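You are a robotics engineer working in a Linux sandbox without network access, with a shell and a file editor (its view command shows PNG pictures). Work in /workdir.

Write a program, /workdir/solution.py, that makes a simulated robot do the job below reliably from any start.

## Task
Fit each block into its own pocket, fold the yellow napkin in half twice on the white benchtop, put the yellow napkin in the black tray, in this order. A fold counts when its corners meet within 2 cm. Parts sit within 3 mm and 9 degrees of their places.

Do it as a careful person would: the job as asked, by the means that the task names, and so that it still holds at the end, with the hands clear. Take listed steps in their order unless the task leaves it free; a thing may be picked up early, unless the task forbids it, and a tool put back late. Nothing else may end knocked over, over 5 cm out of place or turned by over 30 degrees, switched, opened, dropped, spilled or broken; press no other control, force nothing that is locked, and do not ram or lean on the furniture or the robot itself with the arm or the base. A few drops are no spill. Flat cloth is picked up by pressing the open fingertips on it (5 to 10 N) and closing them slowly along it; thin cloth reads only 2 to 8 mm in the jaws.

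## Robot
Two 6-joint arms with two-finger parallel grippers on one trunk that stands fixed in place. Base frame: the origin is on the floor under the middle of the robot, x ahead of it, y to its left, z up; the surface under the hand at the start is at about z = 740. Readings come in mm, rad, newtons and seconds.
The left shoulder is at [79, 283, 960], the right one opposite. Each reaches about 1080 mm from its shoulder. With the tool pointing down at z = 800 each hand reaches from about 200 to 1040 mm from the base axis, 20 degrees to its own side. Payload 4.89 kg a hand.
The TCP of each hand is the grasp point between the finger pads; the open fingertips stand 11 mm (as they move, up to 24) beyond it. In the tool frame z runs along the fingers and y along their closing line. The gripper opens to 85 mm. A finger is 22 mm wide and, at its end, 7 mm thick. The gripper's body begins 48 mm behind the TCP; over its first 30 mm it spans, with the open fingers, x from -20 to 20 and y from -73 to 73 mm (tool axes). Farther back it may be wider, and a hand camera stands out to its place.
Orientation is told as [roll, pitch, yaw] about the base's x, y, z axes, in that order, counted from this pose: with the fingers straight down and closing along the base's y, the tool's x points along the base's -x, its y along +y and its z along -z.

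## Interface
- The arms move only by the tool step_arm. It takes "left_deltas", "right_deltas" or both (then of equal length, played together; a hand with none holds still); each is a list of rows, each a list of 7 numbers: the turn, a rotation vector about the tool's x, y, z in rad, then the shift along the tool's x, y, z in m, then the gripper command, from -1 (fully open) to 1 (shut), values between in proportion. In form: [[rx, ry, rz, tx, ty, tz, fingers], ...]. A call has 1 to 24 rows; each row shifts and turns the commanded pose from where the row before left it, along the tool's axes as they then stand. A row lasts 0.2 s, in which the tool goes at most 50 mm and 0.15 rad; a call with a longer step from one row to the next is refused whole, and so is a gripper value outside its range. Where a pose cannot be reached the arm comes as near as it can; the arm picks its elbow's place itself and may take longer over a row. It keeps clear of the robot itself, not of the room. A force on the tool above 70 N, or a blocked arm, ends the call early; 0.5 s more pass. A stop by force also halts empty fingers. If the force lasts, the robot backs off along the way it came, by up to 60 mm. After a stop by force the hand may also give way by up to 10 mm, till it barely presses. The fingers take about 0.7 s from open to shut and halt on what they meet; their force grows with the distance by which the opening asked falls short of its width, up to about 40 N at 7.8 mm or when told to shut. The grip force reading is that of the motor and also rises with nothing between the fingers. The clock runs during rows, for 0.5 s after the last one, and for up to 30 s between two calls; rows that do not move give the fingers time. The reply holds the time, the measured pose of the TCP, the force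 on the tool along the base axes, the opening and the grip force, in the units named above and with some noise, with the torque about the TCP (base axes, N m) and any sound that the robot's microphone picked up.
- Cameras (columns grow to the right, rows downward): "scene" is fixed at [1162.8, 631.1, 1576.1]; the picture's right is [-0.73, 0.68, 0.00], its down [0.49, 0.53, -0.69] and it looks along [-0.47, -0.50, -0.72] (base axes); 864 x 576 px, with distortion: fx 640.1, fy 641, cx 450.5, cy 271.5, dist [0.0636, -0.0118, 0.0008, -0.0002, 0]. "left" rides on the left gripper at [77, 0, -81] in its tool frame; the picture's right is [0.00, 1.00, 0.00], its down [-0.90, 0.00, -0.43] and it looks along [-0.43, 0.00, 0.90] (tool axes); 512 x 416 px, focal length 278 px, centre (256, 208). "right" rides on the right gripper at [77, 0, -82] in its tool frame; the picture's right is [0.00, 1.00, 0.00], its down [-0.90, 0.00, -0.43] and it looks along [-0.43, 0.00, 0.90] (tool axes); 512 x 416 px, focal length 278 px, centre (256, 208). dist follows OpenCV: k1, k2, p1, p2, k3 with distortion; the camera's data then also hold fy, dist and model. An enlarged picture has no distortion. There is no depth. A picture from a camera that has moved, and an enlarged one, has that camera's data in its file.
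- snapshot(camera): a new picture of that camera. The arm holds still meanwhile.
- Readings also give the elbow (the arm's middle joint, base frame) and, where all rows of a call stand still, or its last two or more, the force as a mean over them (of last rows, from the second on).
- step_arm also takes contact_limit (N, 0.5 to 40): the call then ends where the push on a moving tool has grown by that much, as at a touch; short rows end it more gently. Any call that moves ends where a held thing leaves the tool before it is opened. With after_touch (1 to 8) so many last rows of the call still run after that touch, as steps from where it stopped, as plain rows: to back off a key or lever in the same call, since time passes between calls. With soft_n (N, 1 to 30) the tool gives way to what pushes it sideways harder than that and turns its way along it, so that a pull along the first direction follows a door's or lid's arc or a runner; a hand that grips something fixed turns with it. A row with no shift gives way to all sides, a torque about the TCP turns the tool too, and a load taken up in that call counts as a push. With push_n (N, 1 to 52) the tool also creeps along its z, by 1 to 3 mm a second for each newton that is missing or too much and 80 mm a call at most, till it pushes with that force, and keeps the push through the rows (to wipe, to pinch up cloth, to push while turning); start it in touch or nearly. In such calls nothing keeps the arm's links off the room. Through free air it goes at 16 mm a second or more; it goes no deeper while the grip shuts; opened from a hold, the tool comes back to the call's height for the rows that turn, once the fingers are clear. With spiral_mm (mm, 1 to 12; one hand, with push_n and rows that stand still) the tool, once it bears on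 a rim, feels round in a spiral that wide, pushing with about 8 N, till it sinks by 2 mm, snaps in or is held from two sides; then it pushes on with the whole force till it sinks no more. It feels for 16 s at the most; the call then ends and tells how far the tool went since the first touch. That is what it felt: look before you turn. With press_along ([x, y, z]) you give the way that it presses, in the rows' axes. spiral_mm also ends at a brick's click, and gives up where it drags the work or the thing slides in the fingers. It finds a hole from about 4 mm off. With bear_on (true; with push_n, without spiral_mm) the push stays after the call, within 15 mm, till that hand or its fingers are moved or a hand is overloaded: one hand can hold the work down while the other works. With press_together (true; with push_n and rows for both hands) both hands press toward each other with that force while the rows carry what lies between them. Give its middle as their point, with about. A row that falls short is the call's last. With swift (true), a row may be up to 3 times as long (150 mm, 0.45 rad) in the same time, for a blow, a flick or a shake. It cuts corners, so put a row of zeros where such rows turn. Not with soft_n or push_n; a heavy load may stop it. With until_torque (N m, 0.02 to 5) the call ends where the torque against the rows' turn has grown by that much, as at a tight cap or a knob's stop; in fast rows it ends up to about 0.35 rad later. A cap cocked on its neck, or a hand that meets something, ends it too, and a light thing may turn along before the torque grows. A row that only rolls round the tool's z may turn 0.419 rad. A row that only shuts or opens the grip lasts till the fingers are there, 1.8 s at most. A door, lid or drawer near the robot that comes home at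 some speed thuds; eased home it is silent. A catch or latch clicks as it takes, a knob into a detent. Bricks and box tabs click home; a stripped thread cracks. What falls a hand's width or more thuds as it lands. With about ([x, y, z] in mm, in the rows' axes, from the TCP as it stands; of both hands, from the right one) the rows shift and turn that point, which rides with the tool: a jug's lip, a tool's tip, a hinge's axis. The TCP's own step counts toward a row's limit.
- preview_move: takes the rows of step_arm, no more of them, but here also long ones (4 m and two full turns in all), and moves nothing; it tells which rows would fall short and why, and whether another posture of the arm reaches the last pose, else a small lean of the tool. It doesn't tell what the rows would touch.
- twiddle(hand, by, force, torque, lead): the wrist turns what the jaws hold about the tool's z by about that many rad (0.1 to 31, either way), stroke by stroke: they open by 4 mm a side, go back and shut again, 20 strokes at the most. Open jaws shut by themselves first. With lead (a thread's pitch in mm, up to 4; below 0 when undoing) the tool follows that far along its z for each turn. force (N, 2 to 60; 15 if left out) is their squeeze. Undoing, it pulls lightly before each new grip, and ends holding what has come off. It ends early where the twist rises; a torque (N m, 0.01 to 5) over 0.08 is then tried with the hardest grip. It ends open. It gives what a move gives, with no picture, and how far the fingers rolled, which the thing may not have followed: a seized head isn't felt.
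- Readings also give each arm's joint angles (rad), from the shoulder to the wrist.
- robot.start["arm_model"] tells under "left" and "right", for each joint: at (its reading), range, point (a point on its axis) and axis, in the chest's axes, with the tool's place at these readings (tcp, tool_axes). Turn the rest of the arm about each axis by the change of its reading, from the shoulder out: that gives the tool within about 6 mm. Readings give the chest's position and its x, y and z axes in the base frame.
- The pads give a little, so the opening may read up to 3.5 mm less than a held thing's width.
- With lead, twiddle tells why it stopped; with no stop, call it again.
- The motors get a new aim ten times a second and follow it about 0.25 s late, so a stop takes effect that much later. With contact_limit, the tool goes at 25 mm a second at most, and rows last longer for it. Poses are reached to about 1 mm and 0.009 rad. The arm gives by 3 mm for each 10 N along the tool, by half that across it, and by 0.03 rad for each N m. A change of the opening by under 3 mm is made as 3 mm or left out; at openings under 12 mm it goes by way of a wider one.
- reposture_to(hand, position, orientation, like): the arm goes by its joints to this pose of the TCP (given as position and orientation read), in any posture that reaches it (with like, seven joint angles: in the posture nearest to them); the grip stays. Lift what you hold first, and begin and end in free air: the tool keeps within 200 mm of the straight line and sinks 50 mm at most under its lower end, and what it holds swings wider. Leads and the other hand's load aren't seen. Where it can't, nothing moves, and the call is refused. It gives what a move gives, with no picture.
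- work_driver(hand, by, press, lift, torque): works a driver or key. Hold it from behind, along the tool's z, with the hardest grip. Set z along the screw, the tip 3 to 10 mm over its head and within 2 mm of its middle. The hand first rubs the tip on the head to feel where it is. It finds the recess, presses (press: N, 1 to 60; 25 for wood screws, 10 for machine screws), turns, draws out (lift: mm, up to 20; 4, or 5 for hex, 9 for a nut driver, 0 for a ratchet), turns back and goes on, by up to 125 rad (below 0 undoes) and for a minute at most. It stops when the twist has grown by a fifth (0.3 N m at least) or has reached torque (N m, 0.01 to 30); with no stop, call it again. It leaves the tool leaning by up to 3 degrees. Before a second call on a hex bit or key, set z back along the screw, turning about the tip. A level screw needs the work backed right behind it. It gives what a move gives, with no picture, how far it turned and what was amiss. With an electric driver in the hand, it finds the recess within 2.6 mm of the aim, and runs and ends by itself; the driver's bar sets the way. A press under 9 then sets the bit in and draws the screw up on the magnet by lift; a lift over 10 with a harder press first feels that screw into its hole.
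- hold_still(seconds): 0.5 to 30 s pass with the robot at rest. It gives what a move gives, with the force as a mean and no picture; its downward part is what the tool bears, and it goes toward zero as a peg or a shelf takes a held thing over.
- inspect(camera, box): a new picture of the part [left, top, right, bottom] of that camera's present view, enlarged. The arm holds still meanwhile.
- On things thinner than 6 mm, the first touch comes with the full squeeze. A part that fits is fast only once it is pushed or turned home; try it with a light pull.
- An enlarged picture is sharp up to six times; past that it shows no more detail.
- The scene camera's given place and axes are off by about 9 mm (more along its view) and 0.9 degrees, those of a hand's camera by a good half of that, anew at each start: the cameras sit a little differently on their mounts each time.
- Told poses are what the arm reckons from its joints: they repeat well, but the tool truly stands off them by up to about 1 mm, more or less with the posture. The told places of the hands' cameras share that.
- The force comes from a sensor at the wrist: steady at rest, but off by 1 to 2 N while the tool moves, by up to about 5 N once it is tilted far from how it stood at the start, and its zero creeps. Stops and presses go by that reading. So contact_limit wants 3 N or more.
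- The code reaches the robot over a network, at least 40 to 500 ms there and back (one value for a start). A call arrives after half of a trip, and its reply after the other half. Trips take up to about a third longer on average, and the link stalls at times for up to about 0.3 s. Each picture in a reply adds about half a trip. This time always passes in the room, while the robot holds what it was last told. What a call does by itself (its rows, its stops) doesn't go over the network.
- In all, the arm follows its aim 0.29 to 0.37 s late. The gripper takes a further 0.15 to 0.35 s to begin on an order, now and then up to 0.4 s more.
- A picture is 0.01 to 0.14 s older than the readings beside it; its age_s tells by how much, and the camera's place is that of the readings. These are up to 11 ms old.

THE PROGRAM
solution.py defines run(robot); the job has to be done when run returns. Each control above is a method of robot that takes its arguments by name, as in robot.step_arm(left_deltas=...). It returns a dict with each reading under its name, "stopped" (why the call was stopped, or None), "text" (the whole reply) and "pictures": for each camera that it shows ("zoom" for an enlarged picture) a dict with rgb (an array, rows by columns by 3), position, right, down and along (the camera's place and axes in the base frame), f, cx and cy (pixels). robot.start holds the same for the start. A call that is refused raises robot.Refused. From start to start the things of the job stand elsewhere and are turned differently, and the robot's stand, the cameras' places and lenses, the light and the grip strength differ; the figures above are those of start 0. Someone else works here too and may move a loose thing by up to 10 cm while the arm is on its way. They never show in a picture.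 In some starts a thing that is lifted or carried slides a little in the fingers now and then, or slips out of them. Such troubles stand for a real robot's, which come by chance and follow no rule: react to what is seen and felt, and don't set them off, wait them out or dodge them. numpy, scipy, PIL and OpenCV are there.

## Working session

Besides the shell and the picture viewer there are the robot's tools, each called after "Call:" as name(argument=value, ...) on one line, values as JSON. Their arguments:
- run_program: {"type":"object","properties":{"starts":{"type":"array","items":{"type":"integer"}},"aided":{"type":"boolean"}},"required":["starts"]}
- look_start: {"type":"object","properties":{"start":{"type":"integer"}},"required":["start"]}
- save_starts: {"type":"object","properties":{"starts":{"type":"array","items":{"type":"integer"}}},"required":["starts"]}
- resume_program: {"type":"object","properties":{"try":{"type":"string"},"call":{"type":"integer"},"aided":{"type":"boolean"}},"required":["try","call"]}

Start 0 reads:
t: 0.0
left_position: [563.7, 355.6, 1061.6]
left_orientation: [0.0, 0.0, 0.0]
left_force: [0.0, 0.0, 0.0]
left_ft_torque: [0.0, 0.0, 0.0]
left_gripper_width: 85.2
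left_grip_force: 0.0
left_joint angles: [-0.14, 0.016, 0.0, 1.765, 1.78, 1.571, -0.14]
left_elbow: [67.0, 413.8, 1385.1]
right_position: [552.4, -93.5, 1060.3]
right_orientation: [0.0, 0.0, 0.0]
right_force: [0.0, 0.0, 0.0]
right_ft_torque: [0.0, 0.0, 0.0]
right_gripper_width: 85.2
right_grip_force: 0.1
right_joint angles: [0.356, 0.213, 0.0, 1.545, 1.758, 1.571, 0.356]
right_elbow: [142.0, -381.9, 1374.9]
chest position: [0.1, -0.0, 959.9]
chest axes: [[1.0, 0.0, 0.0], [0.0, 1.0, 0.0], [0.0, 0.0, 1.0]]
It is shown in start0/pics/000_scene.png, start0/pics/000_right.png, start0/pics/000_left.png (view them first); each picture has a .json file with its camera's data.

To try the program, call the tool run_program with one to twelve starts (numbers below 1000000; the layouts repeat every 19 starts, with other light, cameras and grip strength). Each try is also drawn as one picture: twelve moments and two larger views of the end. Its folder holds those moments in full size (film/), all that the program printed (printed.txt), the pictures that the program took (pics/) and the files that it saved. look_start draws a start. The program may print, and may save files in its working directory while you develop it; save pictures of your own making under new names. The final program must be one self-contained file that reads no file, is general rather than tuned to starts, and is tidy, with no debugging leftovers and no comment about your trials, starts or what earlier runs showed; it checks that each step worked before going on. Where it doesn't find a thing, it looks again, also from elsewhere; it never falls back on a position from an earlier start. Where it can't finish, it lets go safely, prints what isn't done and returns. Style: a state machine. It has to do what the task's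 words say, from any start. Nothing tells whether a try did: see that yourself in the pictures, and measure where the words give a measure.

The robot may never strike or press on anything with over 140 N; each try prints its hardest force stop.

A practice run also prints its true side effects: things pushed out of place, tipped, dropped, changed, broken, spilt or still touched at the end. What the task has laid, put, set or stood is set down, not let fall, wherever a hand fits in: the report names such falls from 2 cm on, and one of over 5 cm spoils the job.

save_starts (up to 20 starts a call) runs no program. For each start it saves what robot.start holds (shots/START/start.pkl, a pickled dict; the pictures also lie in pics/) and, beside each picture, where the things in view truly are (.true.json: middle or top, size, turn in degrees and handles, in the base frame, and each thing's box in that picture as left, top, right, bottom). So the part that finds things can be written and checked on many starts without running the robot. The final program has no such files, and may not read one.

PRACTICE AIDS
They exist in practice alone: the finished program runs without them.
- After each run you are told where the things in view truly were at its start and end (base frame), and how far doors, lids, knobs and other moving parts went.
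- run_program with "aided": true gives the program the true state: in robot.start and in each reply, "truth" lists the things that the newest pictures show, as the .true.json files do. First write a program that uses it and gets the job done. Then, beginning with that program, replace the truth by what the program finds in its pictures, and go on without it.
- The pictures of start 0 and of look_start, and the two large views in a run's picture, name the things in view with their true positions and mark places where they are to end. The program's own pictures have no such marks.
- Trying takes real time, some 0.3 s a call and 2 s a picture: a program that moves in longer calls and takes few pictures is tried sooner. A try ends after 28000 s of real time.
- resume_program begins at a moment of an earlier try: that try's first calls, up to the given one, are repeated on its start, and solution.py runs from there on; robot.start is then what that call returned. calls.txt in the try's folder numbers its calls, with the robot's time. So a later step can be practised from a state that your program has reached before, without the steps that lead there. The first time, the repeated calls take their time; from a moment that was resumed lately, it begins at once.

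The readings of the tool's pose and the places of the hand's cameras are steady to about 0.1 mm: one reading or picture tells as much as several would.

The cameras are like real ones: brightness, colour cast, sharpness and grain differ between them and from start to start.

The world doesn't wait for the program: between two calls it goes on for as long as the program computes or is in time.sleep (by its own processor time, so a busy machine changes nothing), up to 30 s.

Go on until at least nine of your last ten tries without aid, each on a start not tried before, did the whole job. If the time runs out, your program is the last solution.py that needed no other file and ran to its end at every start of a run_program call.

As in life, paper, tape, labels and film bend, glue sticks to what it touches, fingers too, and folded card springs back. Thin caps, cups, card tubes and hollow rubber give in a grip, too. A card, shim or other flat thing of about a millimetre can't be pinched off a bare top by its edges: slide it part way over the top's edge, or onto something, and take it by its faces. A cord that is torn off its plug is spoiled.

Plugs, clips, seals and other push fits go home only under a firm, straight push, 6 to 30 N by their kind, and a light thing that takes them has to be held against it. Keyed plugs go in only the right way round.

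```bash
cd /workdir; ls -laR . | head -50; for f in start0/pics/*.json; do echo $f; cat $f; echo; done; nproc; python3 -c "import cv2, scipy, numpy; print(cv2.__version__, scipy.__version__, numpy.__version__)"
```

```text
.:
total 16
drwxr-xr-x  4 agent agent 4096 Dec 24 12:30 .
drwxr-xr-x 22 root  root  4096 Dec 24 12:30 ..
drwxr-xr-x  2 agent agent 4096 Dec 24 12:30 pics
drwxr-xr-x  3 agent agent 4096 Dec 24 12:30 start0

./pics:
total 8
drwxr-xr-x 2 agent agent 4096 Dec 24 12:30 .
drwxr-xr-x 4 agent agent 4096 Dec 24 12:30 ..

./start0:
total 12
drwxr-xr-x 3 agent agent 4096 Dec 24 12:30 .
drwxr-xr-x 4 agent agent 4096 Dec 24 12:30 ..
drwxr-xr-x 2 agent agent 4096 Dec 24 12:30 pics

./start0/pics:
total 1136
drwxr-xr-x 2 agent agent   4096 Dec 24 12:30 .
drwxr-xr-x 3 agent agent   4096 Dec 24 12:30 ..
-rw-r--r-- 1 agent agent    195 Jan  1  1970 000_left.json
-rw-r--r-- 1 agent agent 250035 Jan  1  1970 000_left.png
-rw-r--r-- 1 agent agent    194 Jan  1  1970 000_right.json
-rw-r--r-- 1 agent agent 247252 Jan  1  1970 000_right.png
-rw-r--r-- 1 agent agent    275 Jan  1  1970 000_scene.json
-rw-r--r-- 1 agent agent 637539 Jan  1  1970 000_scene.png
start0/pics/000_left.json
{"position": [486.7, 354.9, 1142.2], "right": [-0.0002, 1.0, -0.0007], "down": [0.9023, 0.0005, 0.4311], "along": [0.4311, -0.0005, -0.9023], "f": 278.4, "cx": 256.0, "cy": 208.0, "age_s": 0.041}
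start0/pics/000_right.json
{"position": [475.3, -93.4, 1142.7], "right": [-0.0008, 1.0, -0.0007], "down": [0.9026, 0.001, 0.4303], "along": [0.4303, -0.0003, -0.9026], "f": 278.4, "cx": 256.0, "cy": 208.0, "age_s": 0.042}
start0/pics/000_scene.json
{"position": [1162.8, 631.1, 1576.1], "right": [-0.7303, 0.6832, 0.0], "down": [0.494, 0.5281, -0.6907], "along": [-0.4719, -0.5044, -0.7231], "f": 640.1, "cx": 450.5, "cy": 271.5, "fy": 641.0, "dist": [0.0636, -0.0118, 0.0008, -0.0002, 0], "model": "radial", "age_s": 0.018}
2
4.12.0 1.16.1 2.3.5
```

View /workdir/start0/pics/000_scene.png

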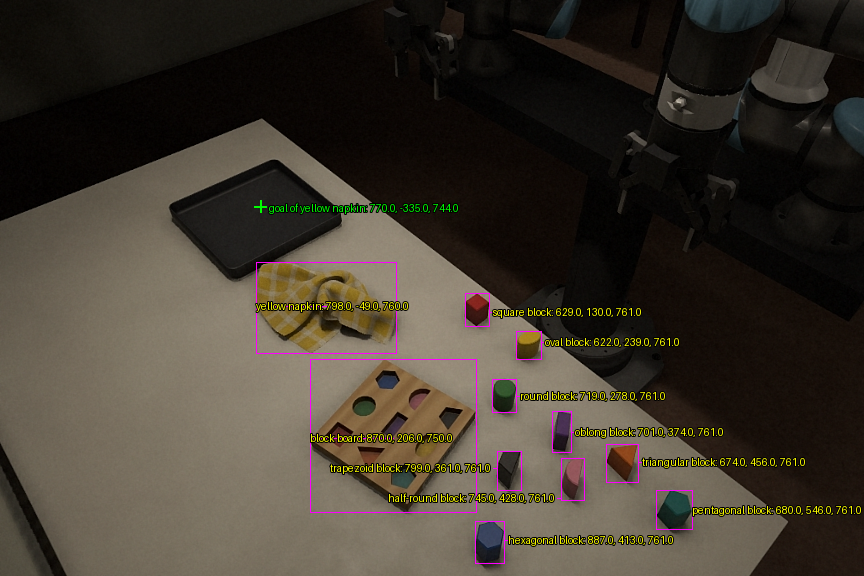

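View /workdir/start0/pics/000_right.png

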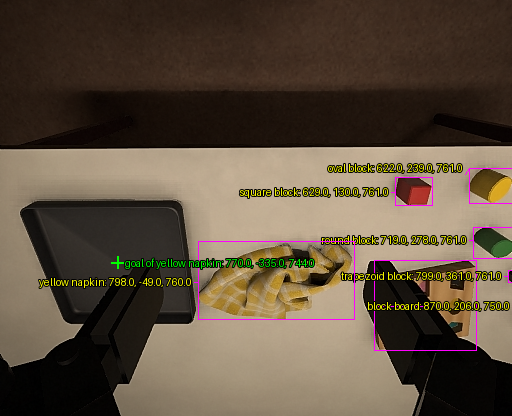

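View /workdir/start0/pics/000_left.png

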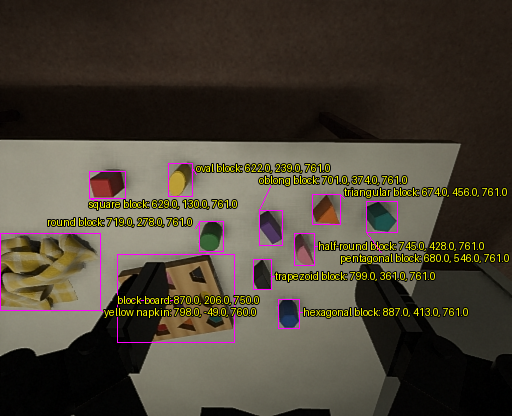

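Call:
save_starts(starts=[0,1,2,3,4,5,6,7,8,9,10,11,12,13,14,15,16,17,18])

```text
shots/0: start.pkl, pics/000_scene.true.json, pics/000_right.true.json, pics/000_left.true.json
shots/1: start.pkl, pics/000_scene.true.json, pics/000_right.true.json, pics/000_left.true.json
shots/2: start.pkl, pics/000_scene.true.json, pics/000_right.true.json, pics/000_left.true.json
shots/3: start.pkl, pics/000_scene.true.json, pics/000_right.true.json, pics/000_left.true.json
shots/4: start.pkl, pics/000_scene.true.json, pics/000_right.true.json, pics/000_left.true.json
shots/5: start.pkl, pics/000_scene.true.json, pics/000_right.true.json, pics/000_left.true.json
shots/6: start.pkl, pics/000_scene.true.json, pics/000_right.true.json, pics/000_left.true.json
shots/7: start.pkl, pics/000_scene.true.json, pics/000_right.true.json, pics/000_left.true.json
shots/8: start.pkl, pics/000_scene.true.json, pics/000_right.true.json, pics/000_left.true.json
shots/9: start.pkl, pics/000_scene.true.json, pics/000_right.true.json, pics/000_left.true.json
shots/10: start.pkl, pics/000_scene.true.json, pics/000_right.true.json, pics/000_left.true.json
shots/11: start.pkl, pics/000_scene.true.json, pics/000_right.true.json, pics/000_left.true.json
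shots/12: start.pkl, pics/000_scene.true.json, pics/000_right.true.json, pics/000_left.true.json
shots/13: start.pkl, pics/000_scene.true.json, pics/000_right.true.json, pics/000_left.true.json
shots/14: start.pkl, pics/000_scene.true.json, pics/000_right.true.json, pics/000_left.true.json
shots/15: start.pkl, pics/000_scene.true.json, pics/000_right.true.json, pics/000_left.true.json
shots/16: start.pkl, pics/000_scene.true.json, pics/000_right.true.json, pics/000_left.true.json
shots/17: start.pkl, pics/000_scene.true.json, pics/000_right.true.json, pics/000_left.true.json
shots/18: start.pkl, pics/000_scene.true.json, pics/000_right.true.json, pics/000_left.true.json
```

```bash
cd /workdir; ls -R shots/0; cat shots/0/pics/000_scene.true.json; echo; python3 -c "
import pickle
s=pickle.load(open('shots/0/start.pkl','rb'))
for k,v in s.items():
    if k=='pictures':
        for c,p in v.items(): print(c,{a:(b if a!='rgb' else b.shape) for a,b in p.items()})
    else: print(k, repr(v))
"
```

```text
shots/0:
pics
start.pkl

shots/0/pics:
000_left.json
000_left.png
000_left.true.json
000_right.json
000_right.png
000_right.true.json
000_scene.json
000_scene.png
000_scene.true.json
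{"time_s": 0.0, "things": [{"name": "block board", "centre": [870.0, 206.0, 750.0], "size": [168.0, 168.0, 20.0], "yaw": -166.0, "tilt": 0, "foot_top_z": [740.0, 760.0], "box": [310, 359, 476, 512]}, {"name": "square block", "centre": [629.0, 130.0, 761.0], "size": [28.0, 28.0, 42.0], "yaw": -89.0, "tilt": 0, "foot_top_z": [740.0, 782.0], "box": [465, 293, 489, 326]}, {"name": "round block", "centre": [719.0, 278.0, 761.0], "size": [33.0, 33.0, 42.0], "yaw": -158.0, "tilt": 0, "foot_top_z": [740.0, 782.0], "box": [492, 379, 516, 412]}, {"name": "hexagonal block", "centre": [887.0, 413.0, 761.0], "size": [36.0, 31.0, 42.0], "yaw": 33.0, "tilt": 0, "foot_top_z": [740.0, 782.0], "box": [475, 521, 504, 563]}, {"name": "triangular block", "centre": [674.0, 456.0, 761.0], "size": [36.0, 32.0, 42.0], "yaw": -155.0, "tilt": 0, "foot_top_z": [740.0, 782.0], "box": [606, 444, 638, 482]}, {"name": "oblong block", "centre": [701.0, 374.0, 761.0], "size": [38.0, 18.0, 42.0], "yaw": 34.0, "tilt": 0, "foot_top_z": [740.0, 782.0], "box": [552, 411, 571, 452]}, {"name": "half-round block", "centre": [745.0, 428.0, 761.0], "size": [40.0, 20.0, 42.0], "yaw": -150.0, "tilt": 0, "foot_top_z": [740.0, 782.0], "box": [561, 458, 584, 500]}, {"name": "pentagonal block", "centre": [680.0, 546.0, 761.0], "size": [34.0, 33.0, 42.0], "yaw": 10.0, "tilt": 0, "foot_top_z": [740.0, 782.0], "box": [656, 490, 692, 529]}, {"name": "oval block", "centre": [622.0, 239.0, 761.0], "size": [40.0, 24.0, 42.0], "yaw": -18.0, "tilt": 0, "foot_top_z": [740.0, 782.0], "box": [516, 331, 541, 359]}, {"name": "trapezoid block", "centre": [799.0, 361.0, 761.0], "size": [38.0, 22.0, 42.0], "yaw": -156.0, "tilt": 0, "foot_top_z": [740.0, 782.0], "box": [497, 451, 521, 490]}, {"name": "yellow napkin", "centre": [798.0, -49.0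, 760.0], "corners": [[727.0, 33.0, 741.0], [833.0, -206.0, 756.0], [886.0, -144.0, 750.0], [779.0, 73.0, 741.0]], "top_z": 804.0, "own_corners": [[791.0, 41.0, 741.0], [737.0, -65.0, 741.0], [842.0, -188.0, 741.0], [879.0, 5.0, 741.0]], "lies_open": 0.28, "box": [256, 262, 396, 353]}, {"name": "white benchtop", "top": [925.0, 0.0, 740.0], "size": [1280.0, 690.0], "yaw": -90.0}, {"name": "kit tray", "top": [770.0, -335.0, 744.0], "size": [234.0, 234.0], "yaw": -90.0}]}
stopped None
text 't: 0.0\nleft_position: [563.7, 355.6, 1061.6]\nleft_orientation: [0.0, 0.0, 0.0]\nleft_force: [0.0, 0.0, 0.0]\nleft_ft_torque: [0.0, 0.0, 0.0]\nleft_gripper_width: 85.2\nleft_grip_force: 0.0\nleft_joint angles: [-0.14, 0.016, 0.0, 1.765, 1.78, 1.571, -0.14]\nleft_elbow: [67.0, 413.8, 1385.1]\nright_position: [552.4, -93.5, 1060.3]\nright_orientation: [0.0, 0.0, 0.0]\nright_force: [0.0, 0.0, 0.0]\nright_ft_torque: [0.0, 0.0, 0.0]\nright_gripper_width: 85.2\nright_grip_force: 0.1\nright_joint angles: [0.356, 0.213, 0.0, 1.545, 1.758, 1.571, 0.356]\nright_elbow: [142.0, -381.9, 1374.9]\nchest position: [0.1, -0.0, 959.9]\nchest axes: [[1.0, 0.0, 0.0], [0.0, 1.0, 0.0], [0.0, 0.0, 1.0]]'
t 0.0
left_position [563.7, 355.6, 1061.6]
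left_orientation [0.0, 0.0, 0.0]
left_force [0.0, 0.0, 0.0]
left_ft_torque [0.0, 0.0, 0.0]
left_gripper_width 85.2
left_grip_force 0.0
left_joint angles [-0.14, 0.016, 0.0, 1.765, 1.78, 1.571, -0.14]
left_elbow [67.0, 413.8, 1385.1]
right_position [552.4, -93.5, 1060.3]
right_orientation [0.0, 0.0, 0.0]
right_force [0.0, 0.0, 0.0]
right_ft_torque [0.0, 0.0, 0.0]
right_gripper_width 85.2
right_grip_force 0.1
right_joint angles [0.356, 0.213, 0.0, 1.545, 1.758, 1.571, 0.356]
right_elbow [142.0, -381.9, 1374.9]
chest position [0.1, -0.0, 959.9]
chest axes [[1.0, 0.0, 0.0], [0.0, 1.0, 0.0], [0.0, 0.0, 1.0]]
scene {'position': array([1162.8,  631.1, 1576.1]), 'right': array([-0.7303,  0.6832,  0.    ]), 'down': array([ 0.494 ,  0.5281, -0.6907]), 'along': array([-0.4719, -0.5044, -0.7231]), 'f': 640.1, 'cx': 450.5, 'cy': 271.5, 'fy': 641.0, 'dist': array([ 0.0636, -0.0118,  0.0008, -0.0002,  0.    ]), 'model': 'radial', 'age_s': 0.018, 'rgb': (576, 864, 3)}
right {'position': array([ 475.3,  -93.4, 1142.7]), 'right': array([-8.e-04,  1.e+00, -7.e-04]), 'down': array([0.9026, 0.001 , 0.4303]), 'along': array([ 4.303e-01, -3.000e-04, -9.026e-01]), 'f': 278.4, 'cx': 256.0, 'cy': 208.0, 'age_s': 0.042, 'rgb': (416, 512, 3)}
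left {'position': array([ 486.7,  354.9, 1142.2]), 'right': array([-2.e-04,  1.e+00, -7.e-04]), 'down': array([9.023e-01, 5.000e-04, 4.311e-01]), 'along': array([ 4.311e-01, -5.000e-04, -9.023e-01]), 'f': 278.4, 'cx': 256.0, 'cy': 208.0, 'age_s': 0.041, 'rgb': (416, 512, 3)}
arm_model {'left': {'at': [-0.13963, 0.01484, 0.0, 1.7654, 1.78076, 1.57097, -0.13963], 'range': [[-2.96706, 2.96706], [-1.65806, 1.95477], [0.0, 0.0], [0.03491, 2.86234], [-1.15192, 4.76475], [-2.96706, 2.96706], [-3.05433, 3.05433]], 'point': [[60.0, 420.0, 0.0], [79.2, 283.3, 0.0], [79.2, 283.3, 0.0], [67.3, 413.9, 425.0], [446.9, 467.3, 343.4], [464.6, 341.6, 343.4], [563.7, 355.5, 243.5]], 'axis': [[0.0, 0.0, -1.0], [-0.1392, 0.9903, 0.0], [0.0, 0.0, 0.0], [-0.1392, 0.9903, 0.0], [0.1392, -0.9903, 0.0], [0.9903, 0.1392, 0.0004], [-0.0004, -0.0002, 1.0]], 'slides': [False, False, False, False, False, False, False], 'tcp': [563.8, 355.6, 101.4], 'tool_axes': [[-1.0, -0.0001, -0.0004], [-0.0001, 1.0, 0.0002], [0.0004, 0.0002, -1.0]]}, 'right': {'at': [0.35622, 0.2138, 0.0, 1.54409, 1.75824, 1.57045, 0.3557], 'range': [[-2.96706, 2.96706], [-1.65806, 1.95477], [0.0, 0.0], [0.03491, 2.86234], [-1.15192, 4.76475], [-2.96706, 2.96706], [-3.05433, 3.05433]], 'point': [[60.0, -420.0, 0.0], [11.9, -290.7, 0.0], [11.9, -290.7, 0.0], [142.1, -382.0, 415.3], [503.0, -247.7, 342.4], [458.8, -128.6, 342.4], [552.5, -93.7, 242.4]], 'axis': [[0.0, 0.0, 1.0], [-0.3488, 0.9372, 0.0], [0.0, 0.0, 0.0], [-0.3488, 0.9372, 0.0], [0.3488, -0.9372, 0.0], [-0.9372, -0.3488, -0.0003], [0.0001, 0.0005, -1.0]], 'slides': [False, False, False, False, False, False, False], 'tcp': [552.5, -93.7, 100.4], 'tool_axes': [[-1.0, -0.0006, -0.0001], [-0.0006, 1.0, 0.0005], [0.0001, 0.0005, -1.0]]}}
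```

```bash
cd /workdir; mkdir -p v; python3 -c "
import cv2, numpy as np
for j,rng in enumerate([range(0,6),range(6,12),range(12,18)]):
    ims=[cv2.imread(f'shots/{i}/pics/000_scene.png') for i in rng]
    for im,i in zip(ims,rng): cv2.putText(im,str(i),(10,30),0,1,(0,255,0),2)
    cv2.imwrite(f'v/sc{j}.png',np.vstack([np.hstack(ims[k:k+2]) for k in (0,2,4)]))
"
```

```text
(no output)
```

View /workdir/v/sc0.png

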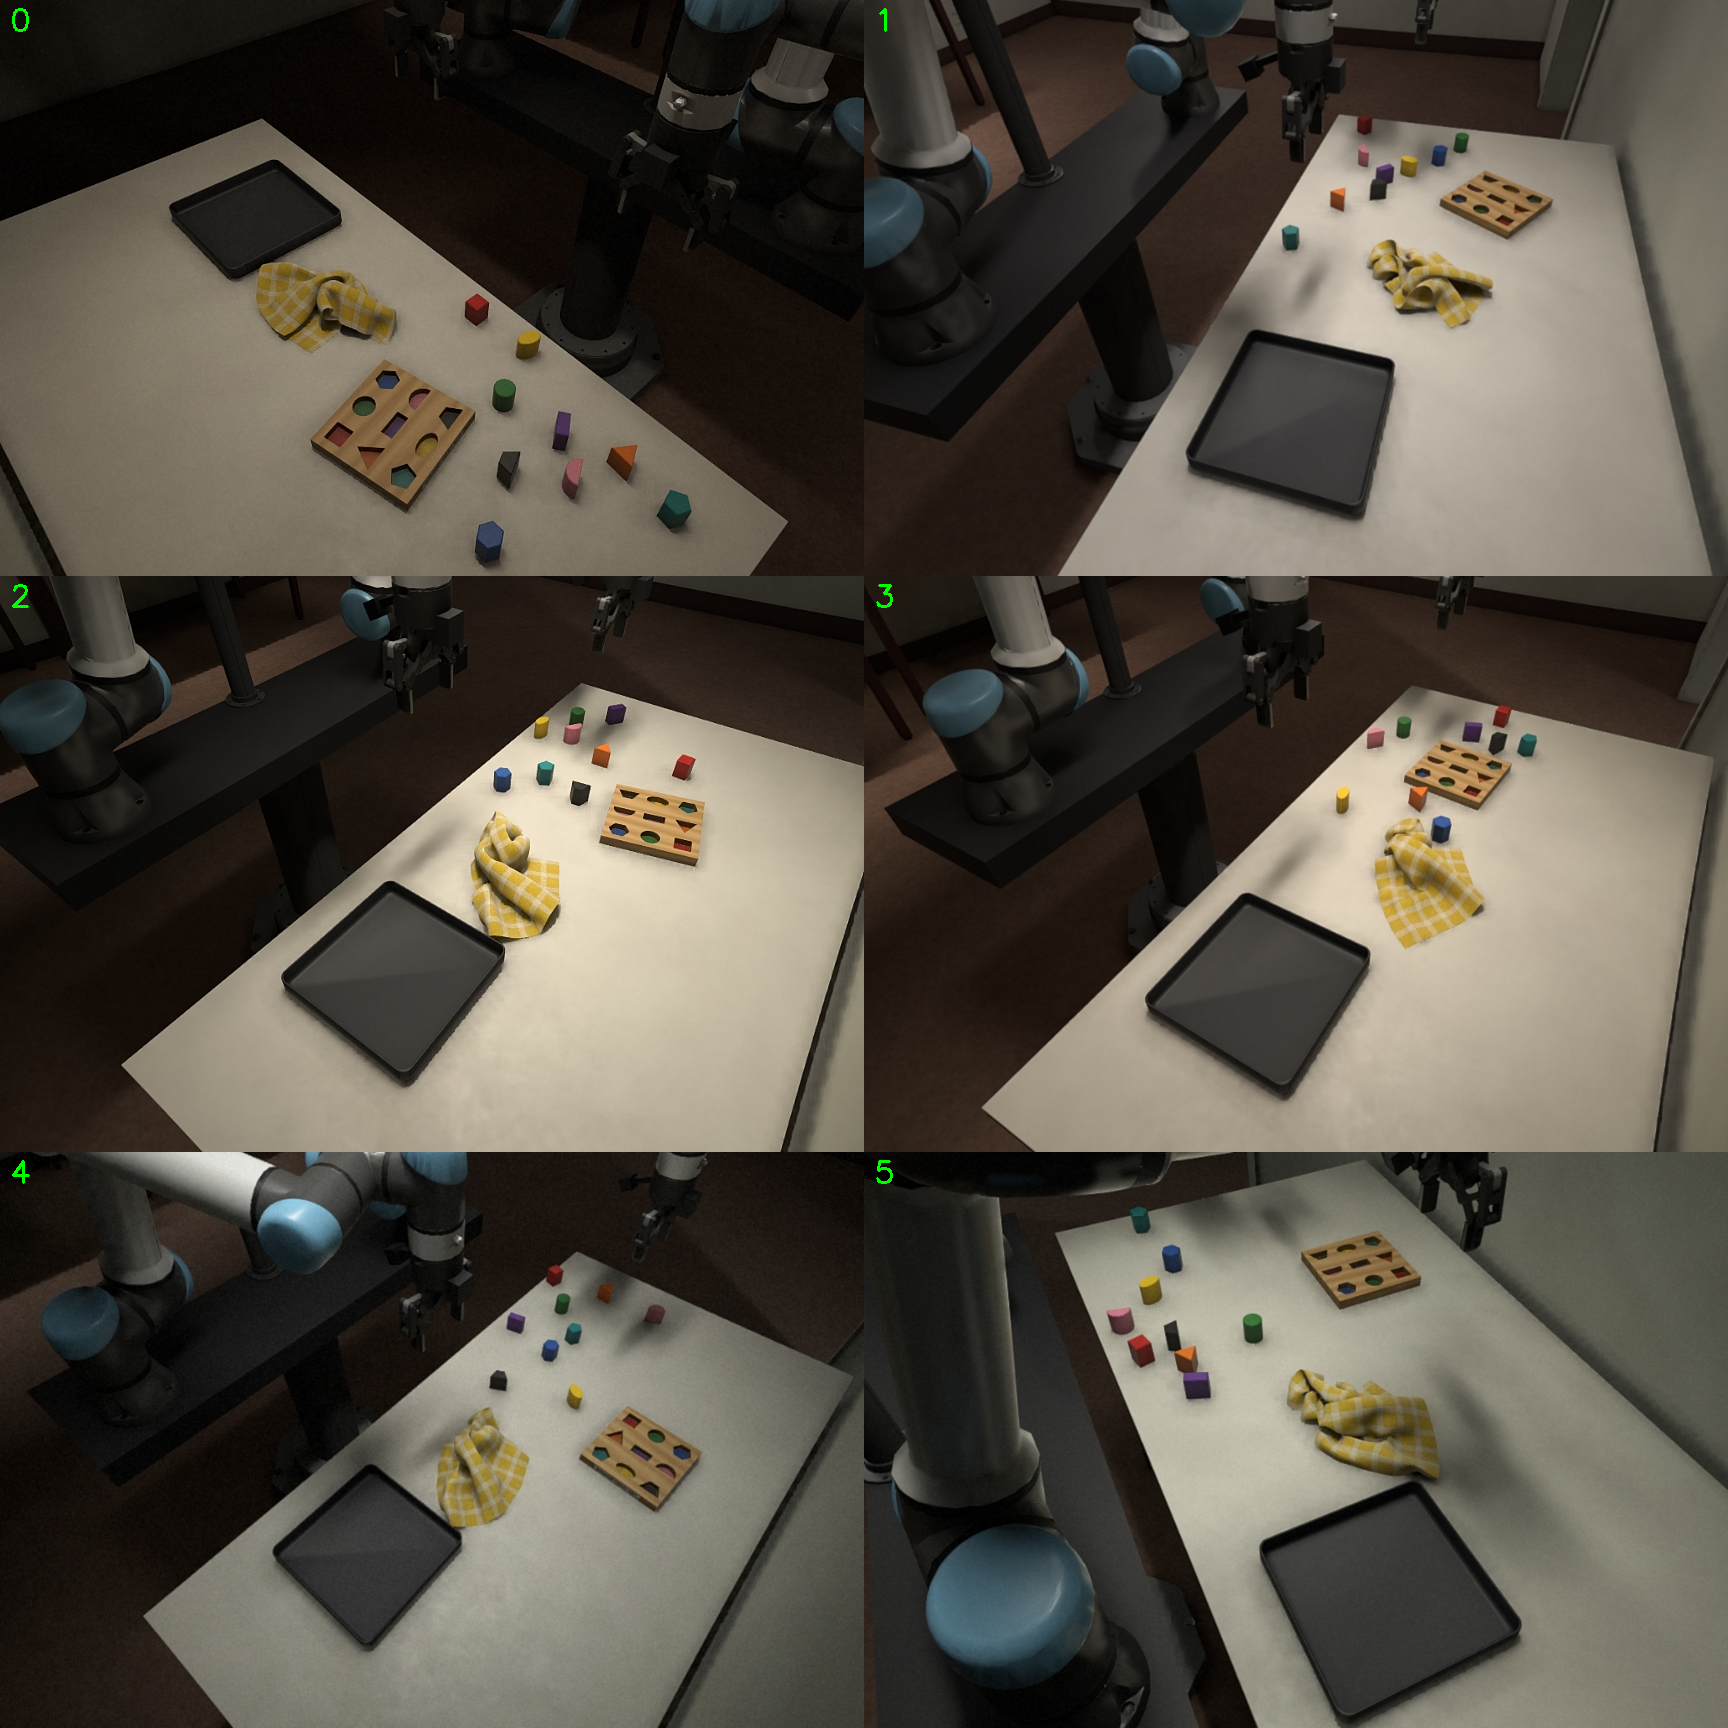

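View /workdir/v/sc1.png

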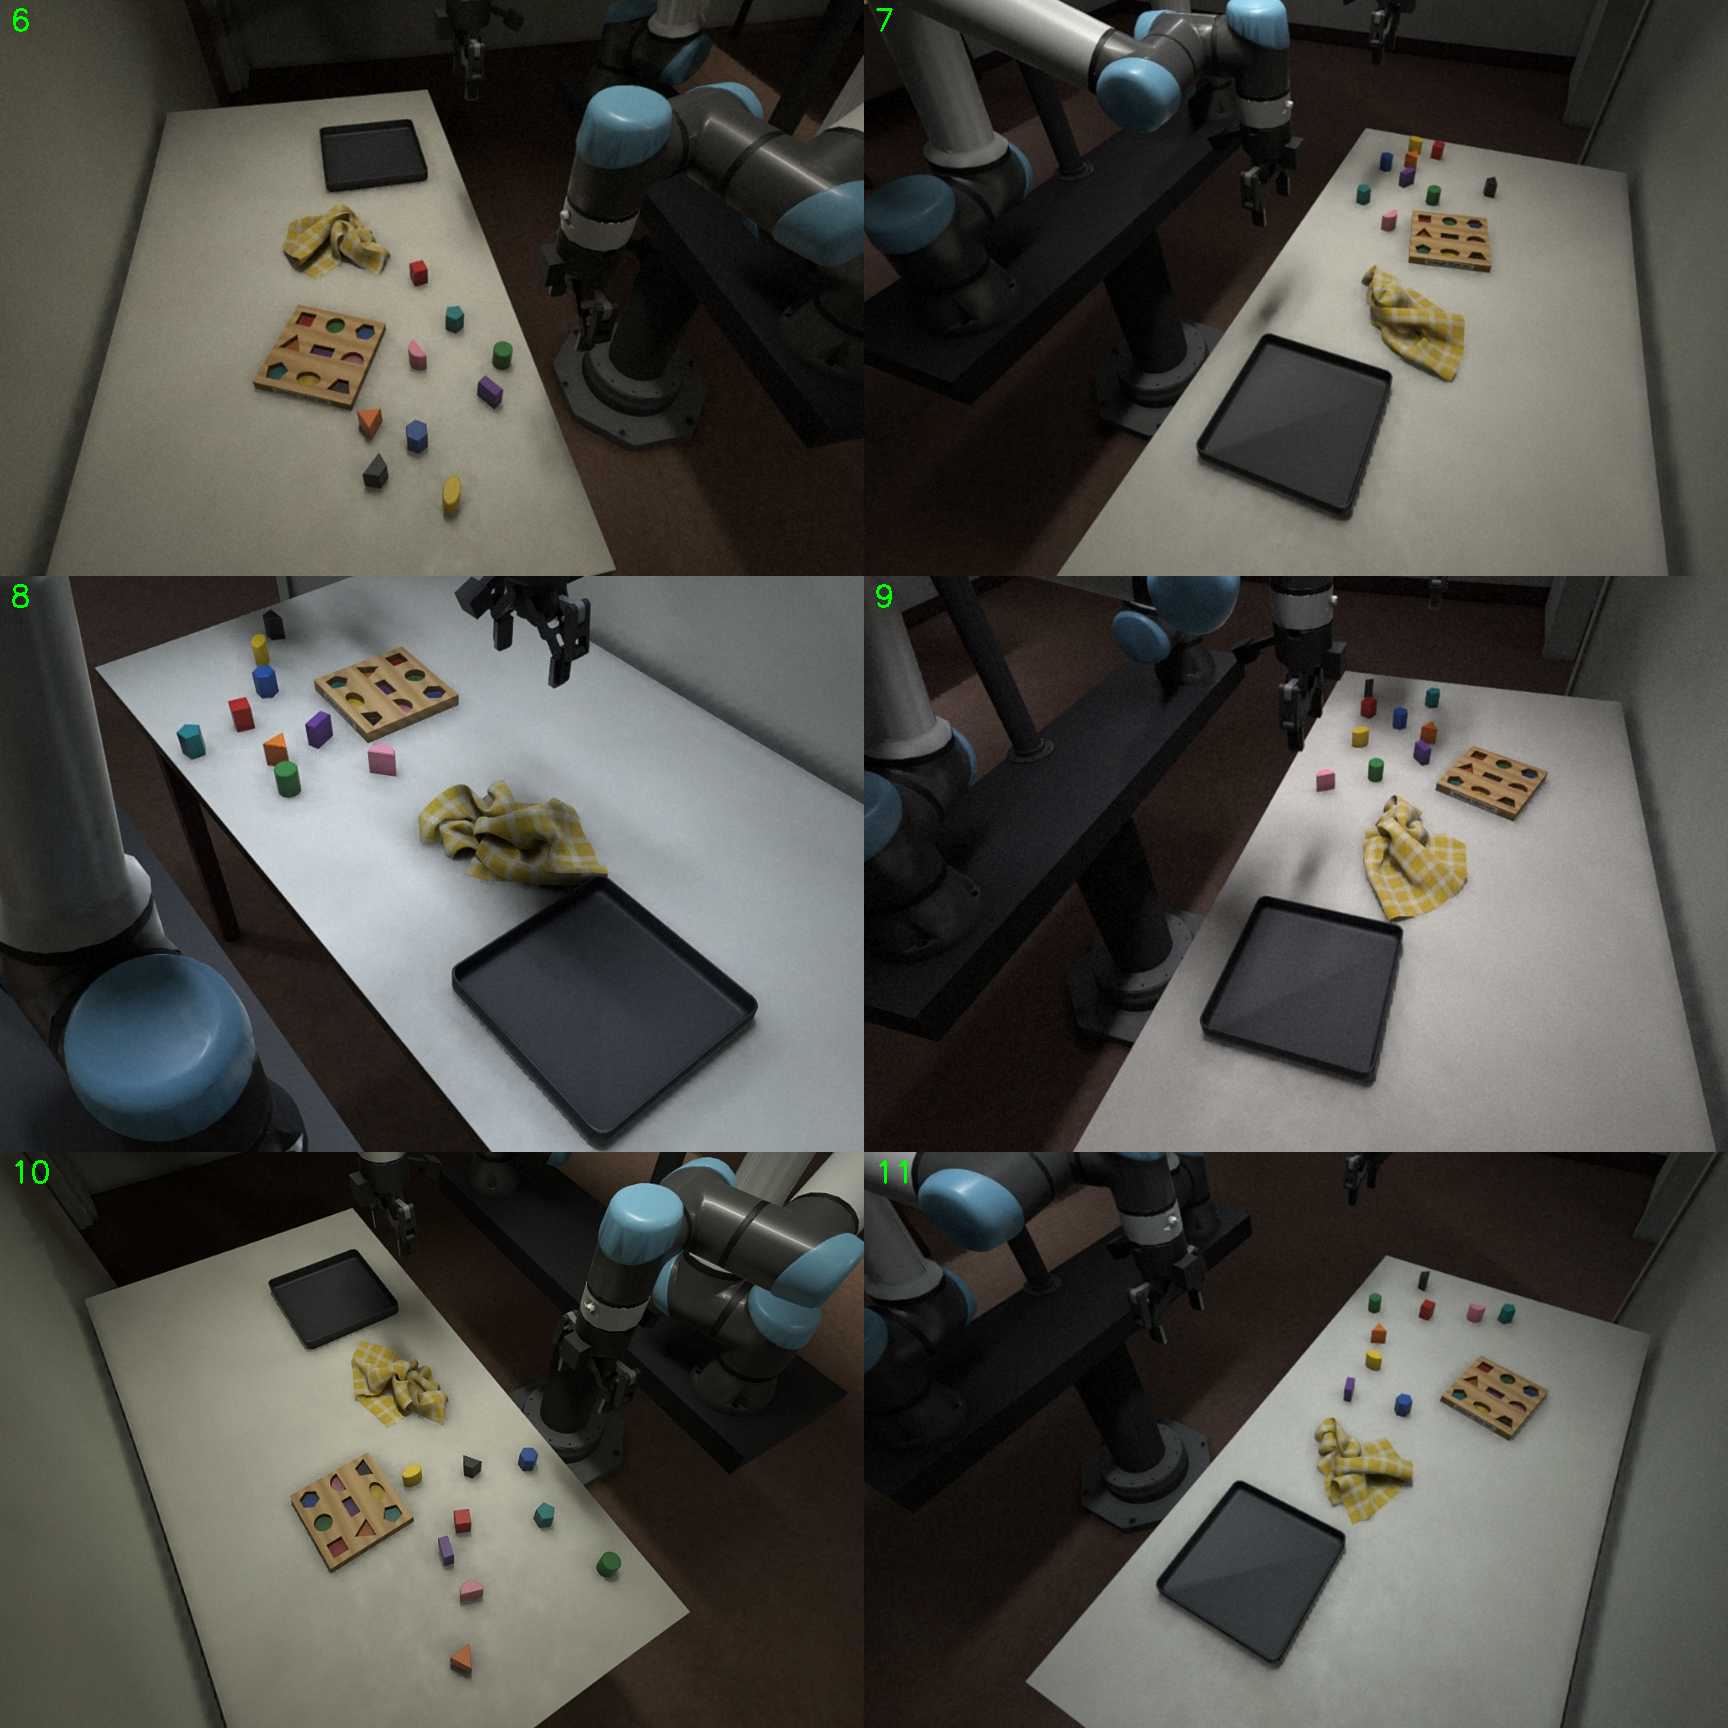

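View /workdir/v/sc2.png

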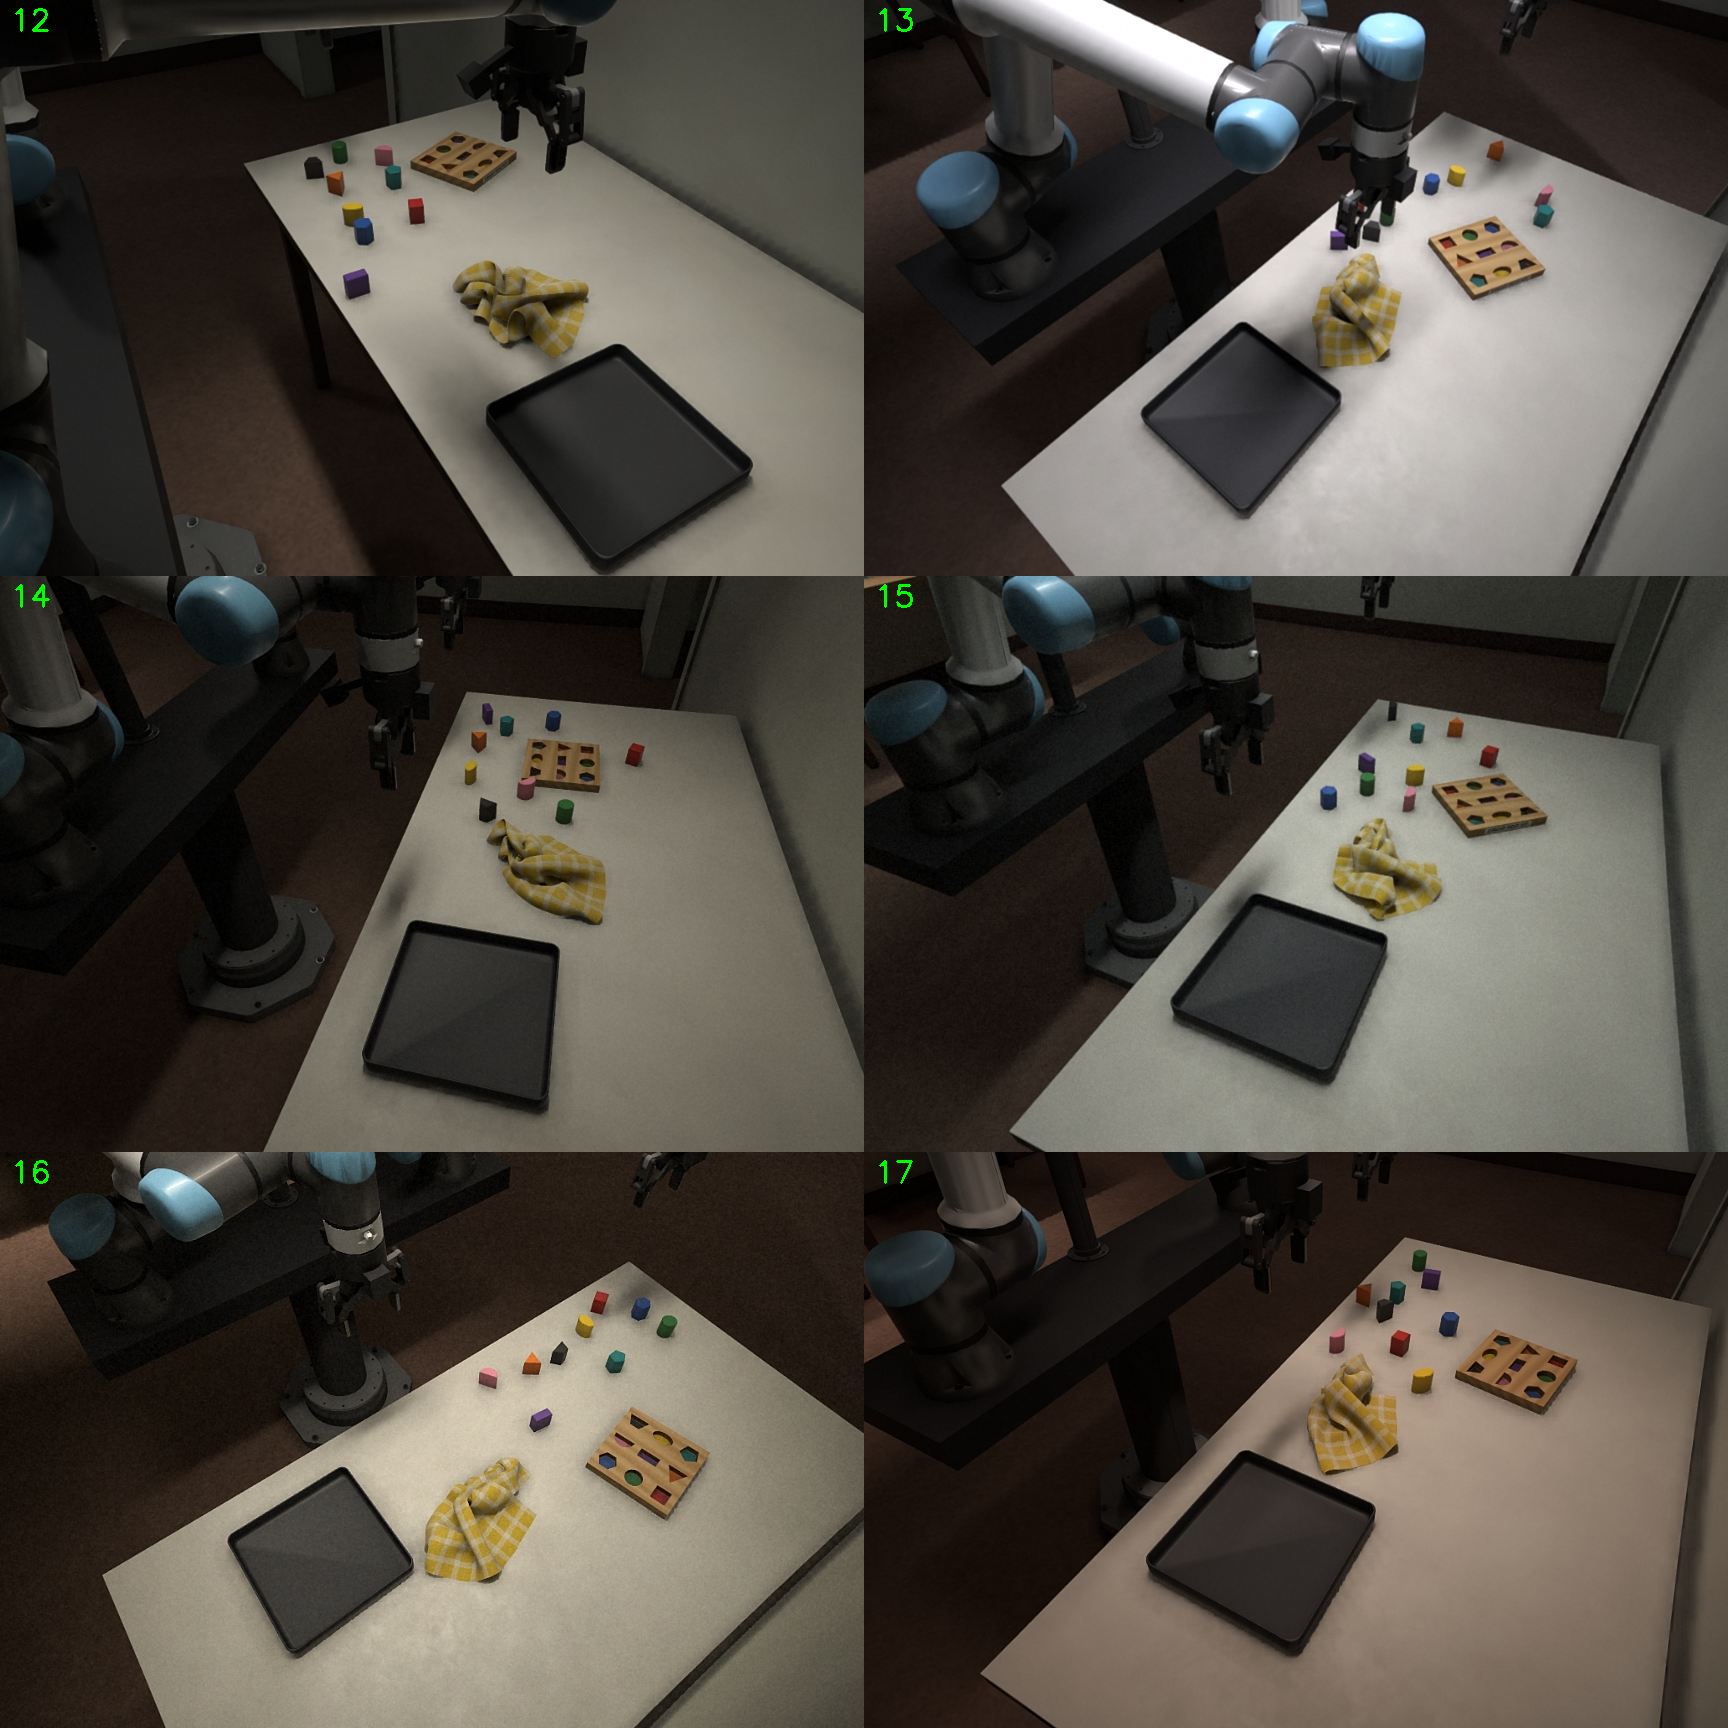

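```bash
cd /workdir; python3 -c "
import json,pickle
for i in range(19):
    T={}
    for c in ['left','right','scene']:
        for t in json.load(open(f'shots/{i}/pics/000_{c}.true.json'))['things']: T[t['name']]=t
    s=pickle.load(open(f'shots/{i}/start.pkl','rb'))
    print('==',i,s['left_position'],s['right_position'],s['chest position'],s['scene']['position'],s['scene']['f'], s['left']['f'])
    for n,t in T.items():
        if 'napkin' in n: print('  ',n,t['centre'],t.get('own_corners'),t.get('lies_open'),t['top_z'])
        elif n.endswith('block') and i>2: print('  ',n[:4],t['centre'][:2],t['size'],end='')
        else: print('  ',n,t.get('centre',t.get('top')),t['size'],t['yaw'])
    print()
"
```

```text
Traceback (most recent call last):
  File "<string>", line 8, in <module>
    print('==',i,s['left_position'],s['right_position'],s['chest position'],s['scene']['position'],s['scene']['f'], s['left']['f'])
                                                                            ~^^^^^^^^^
KeyError: 'scene'
```

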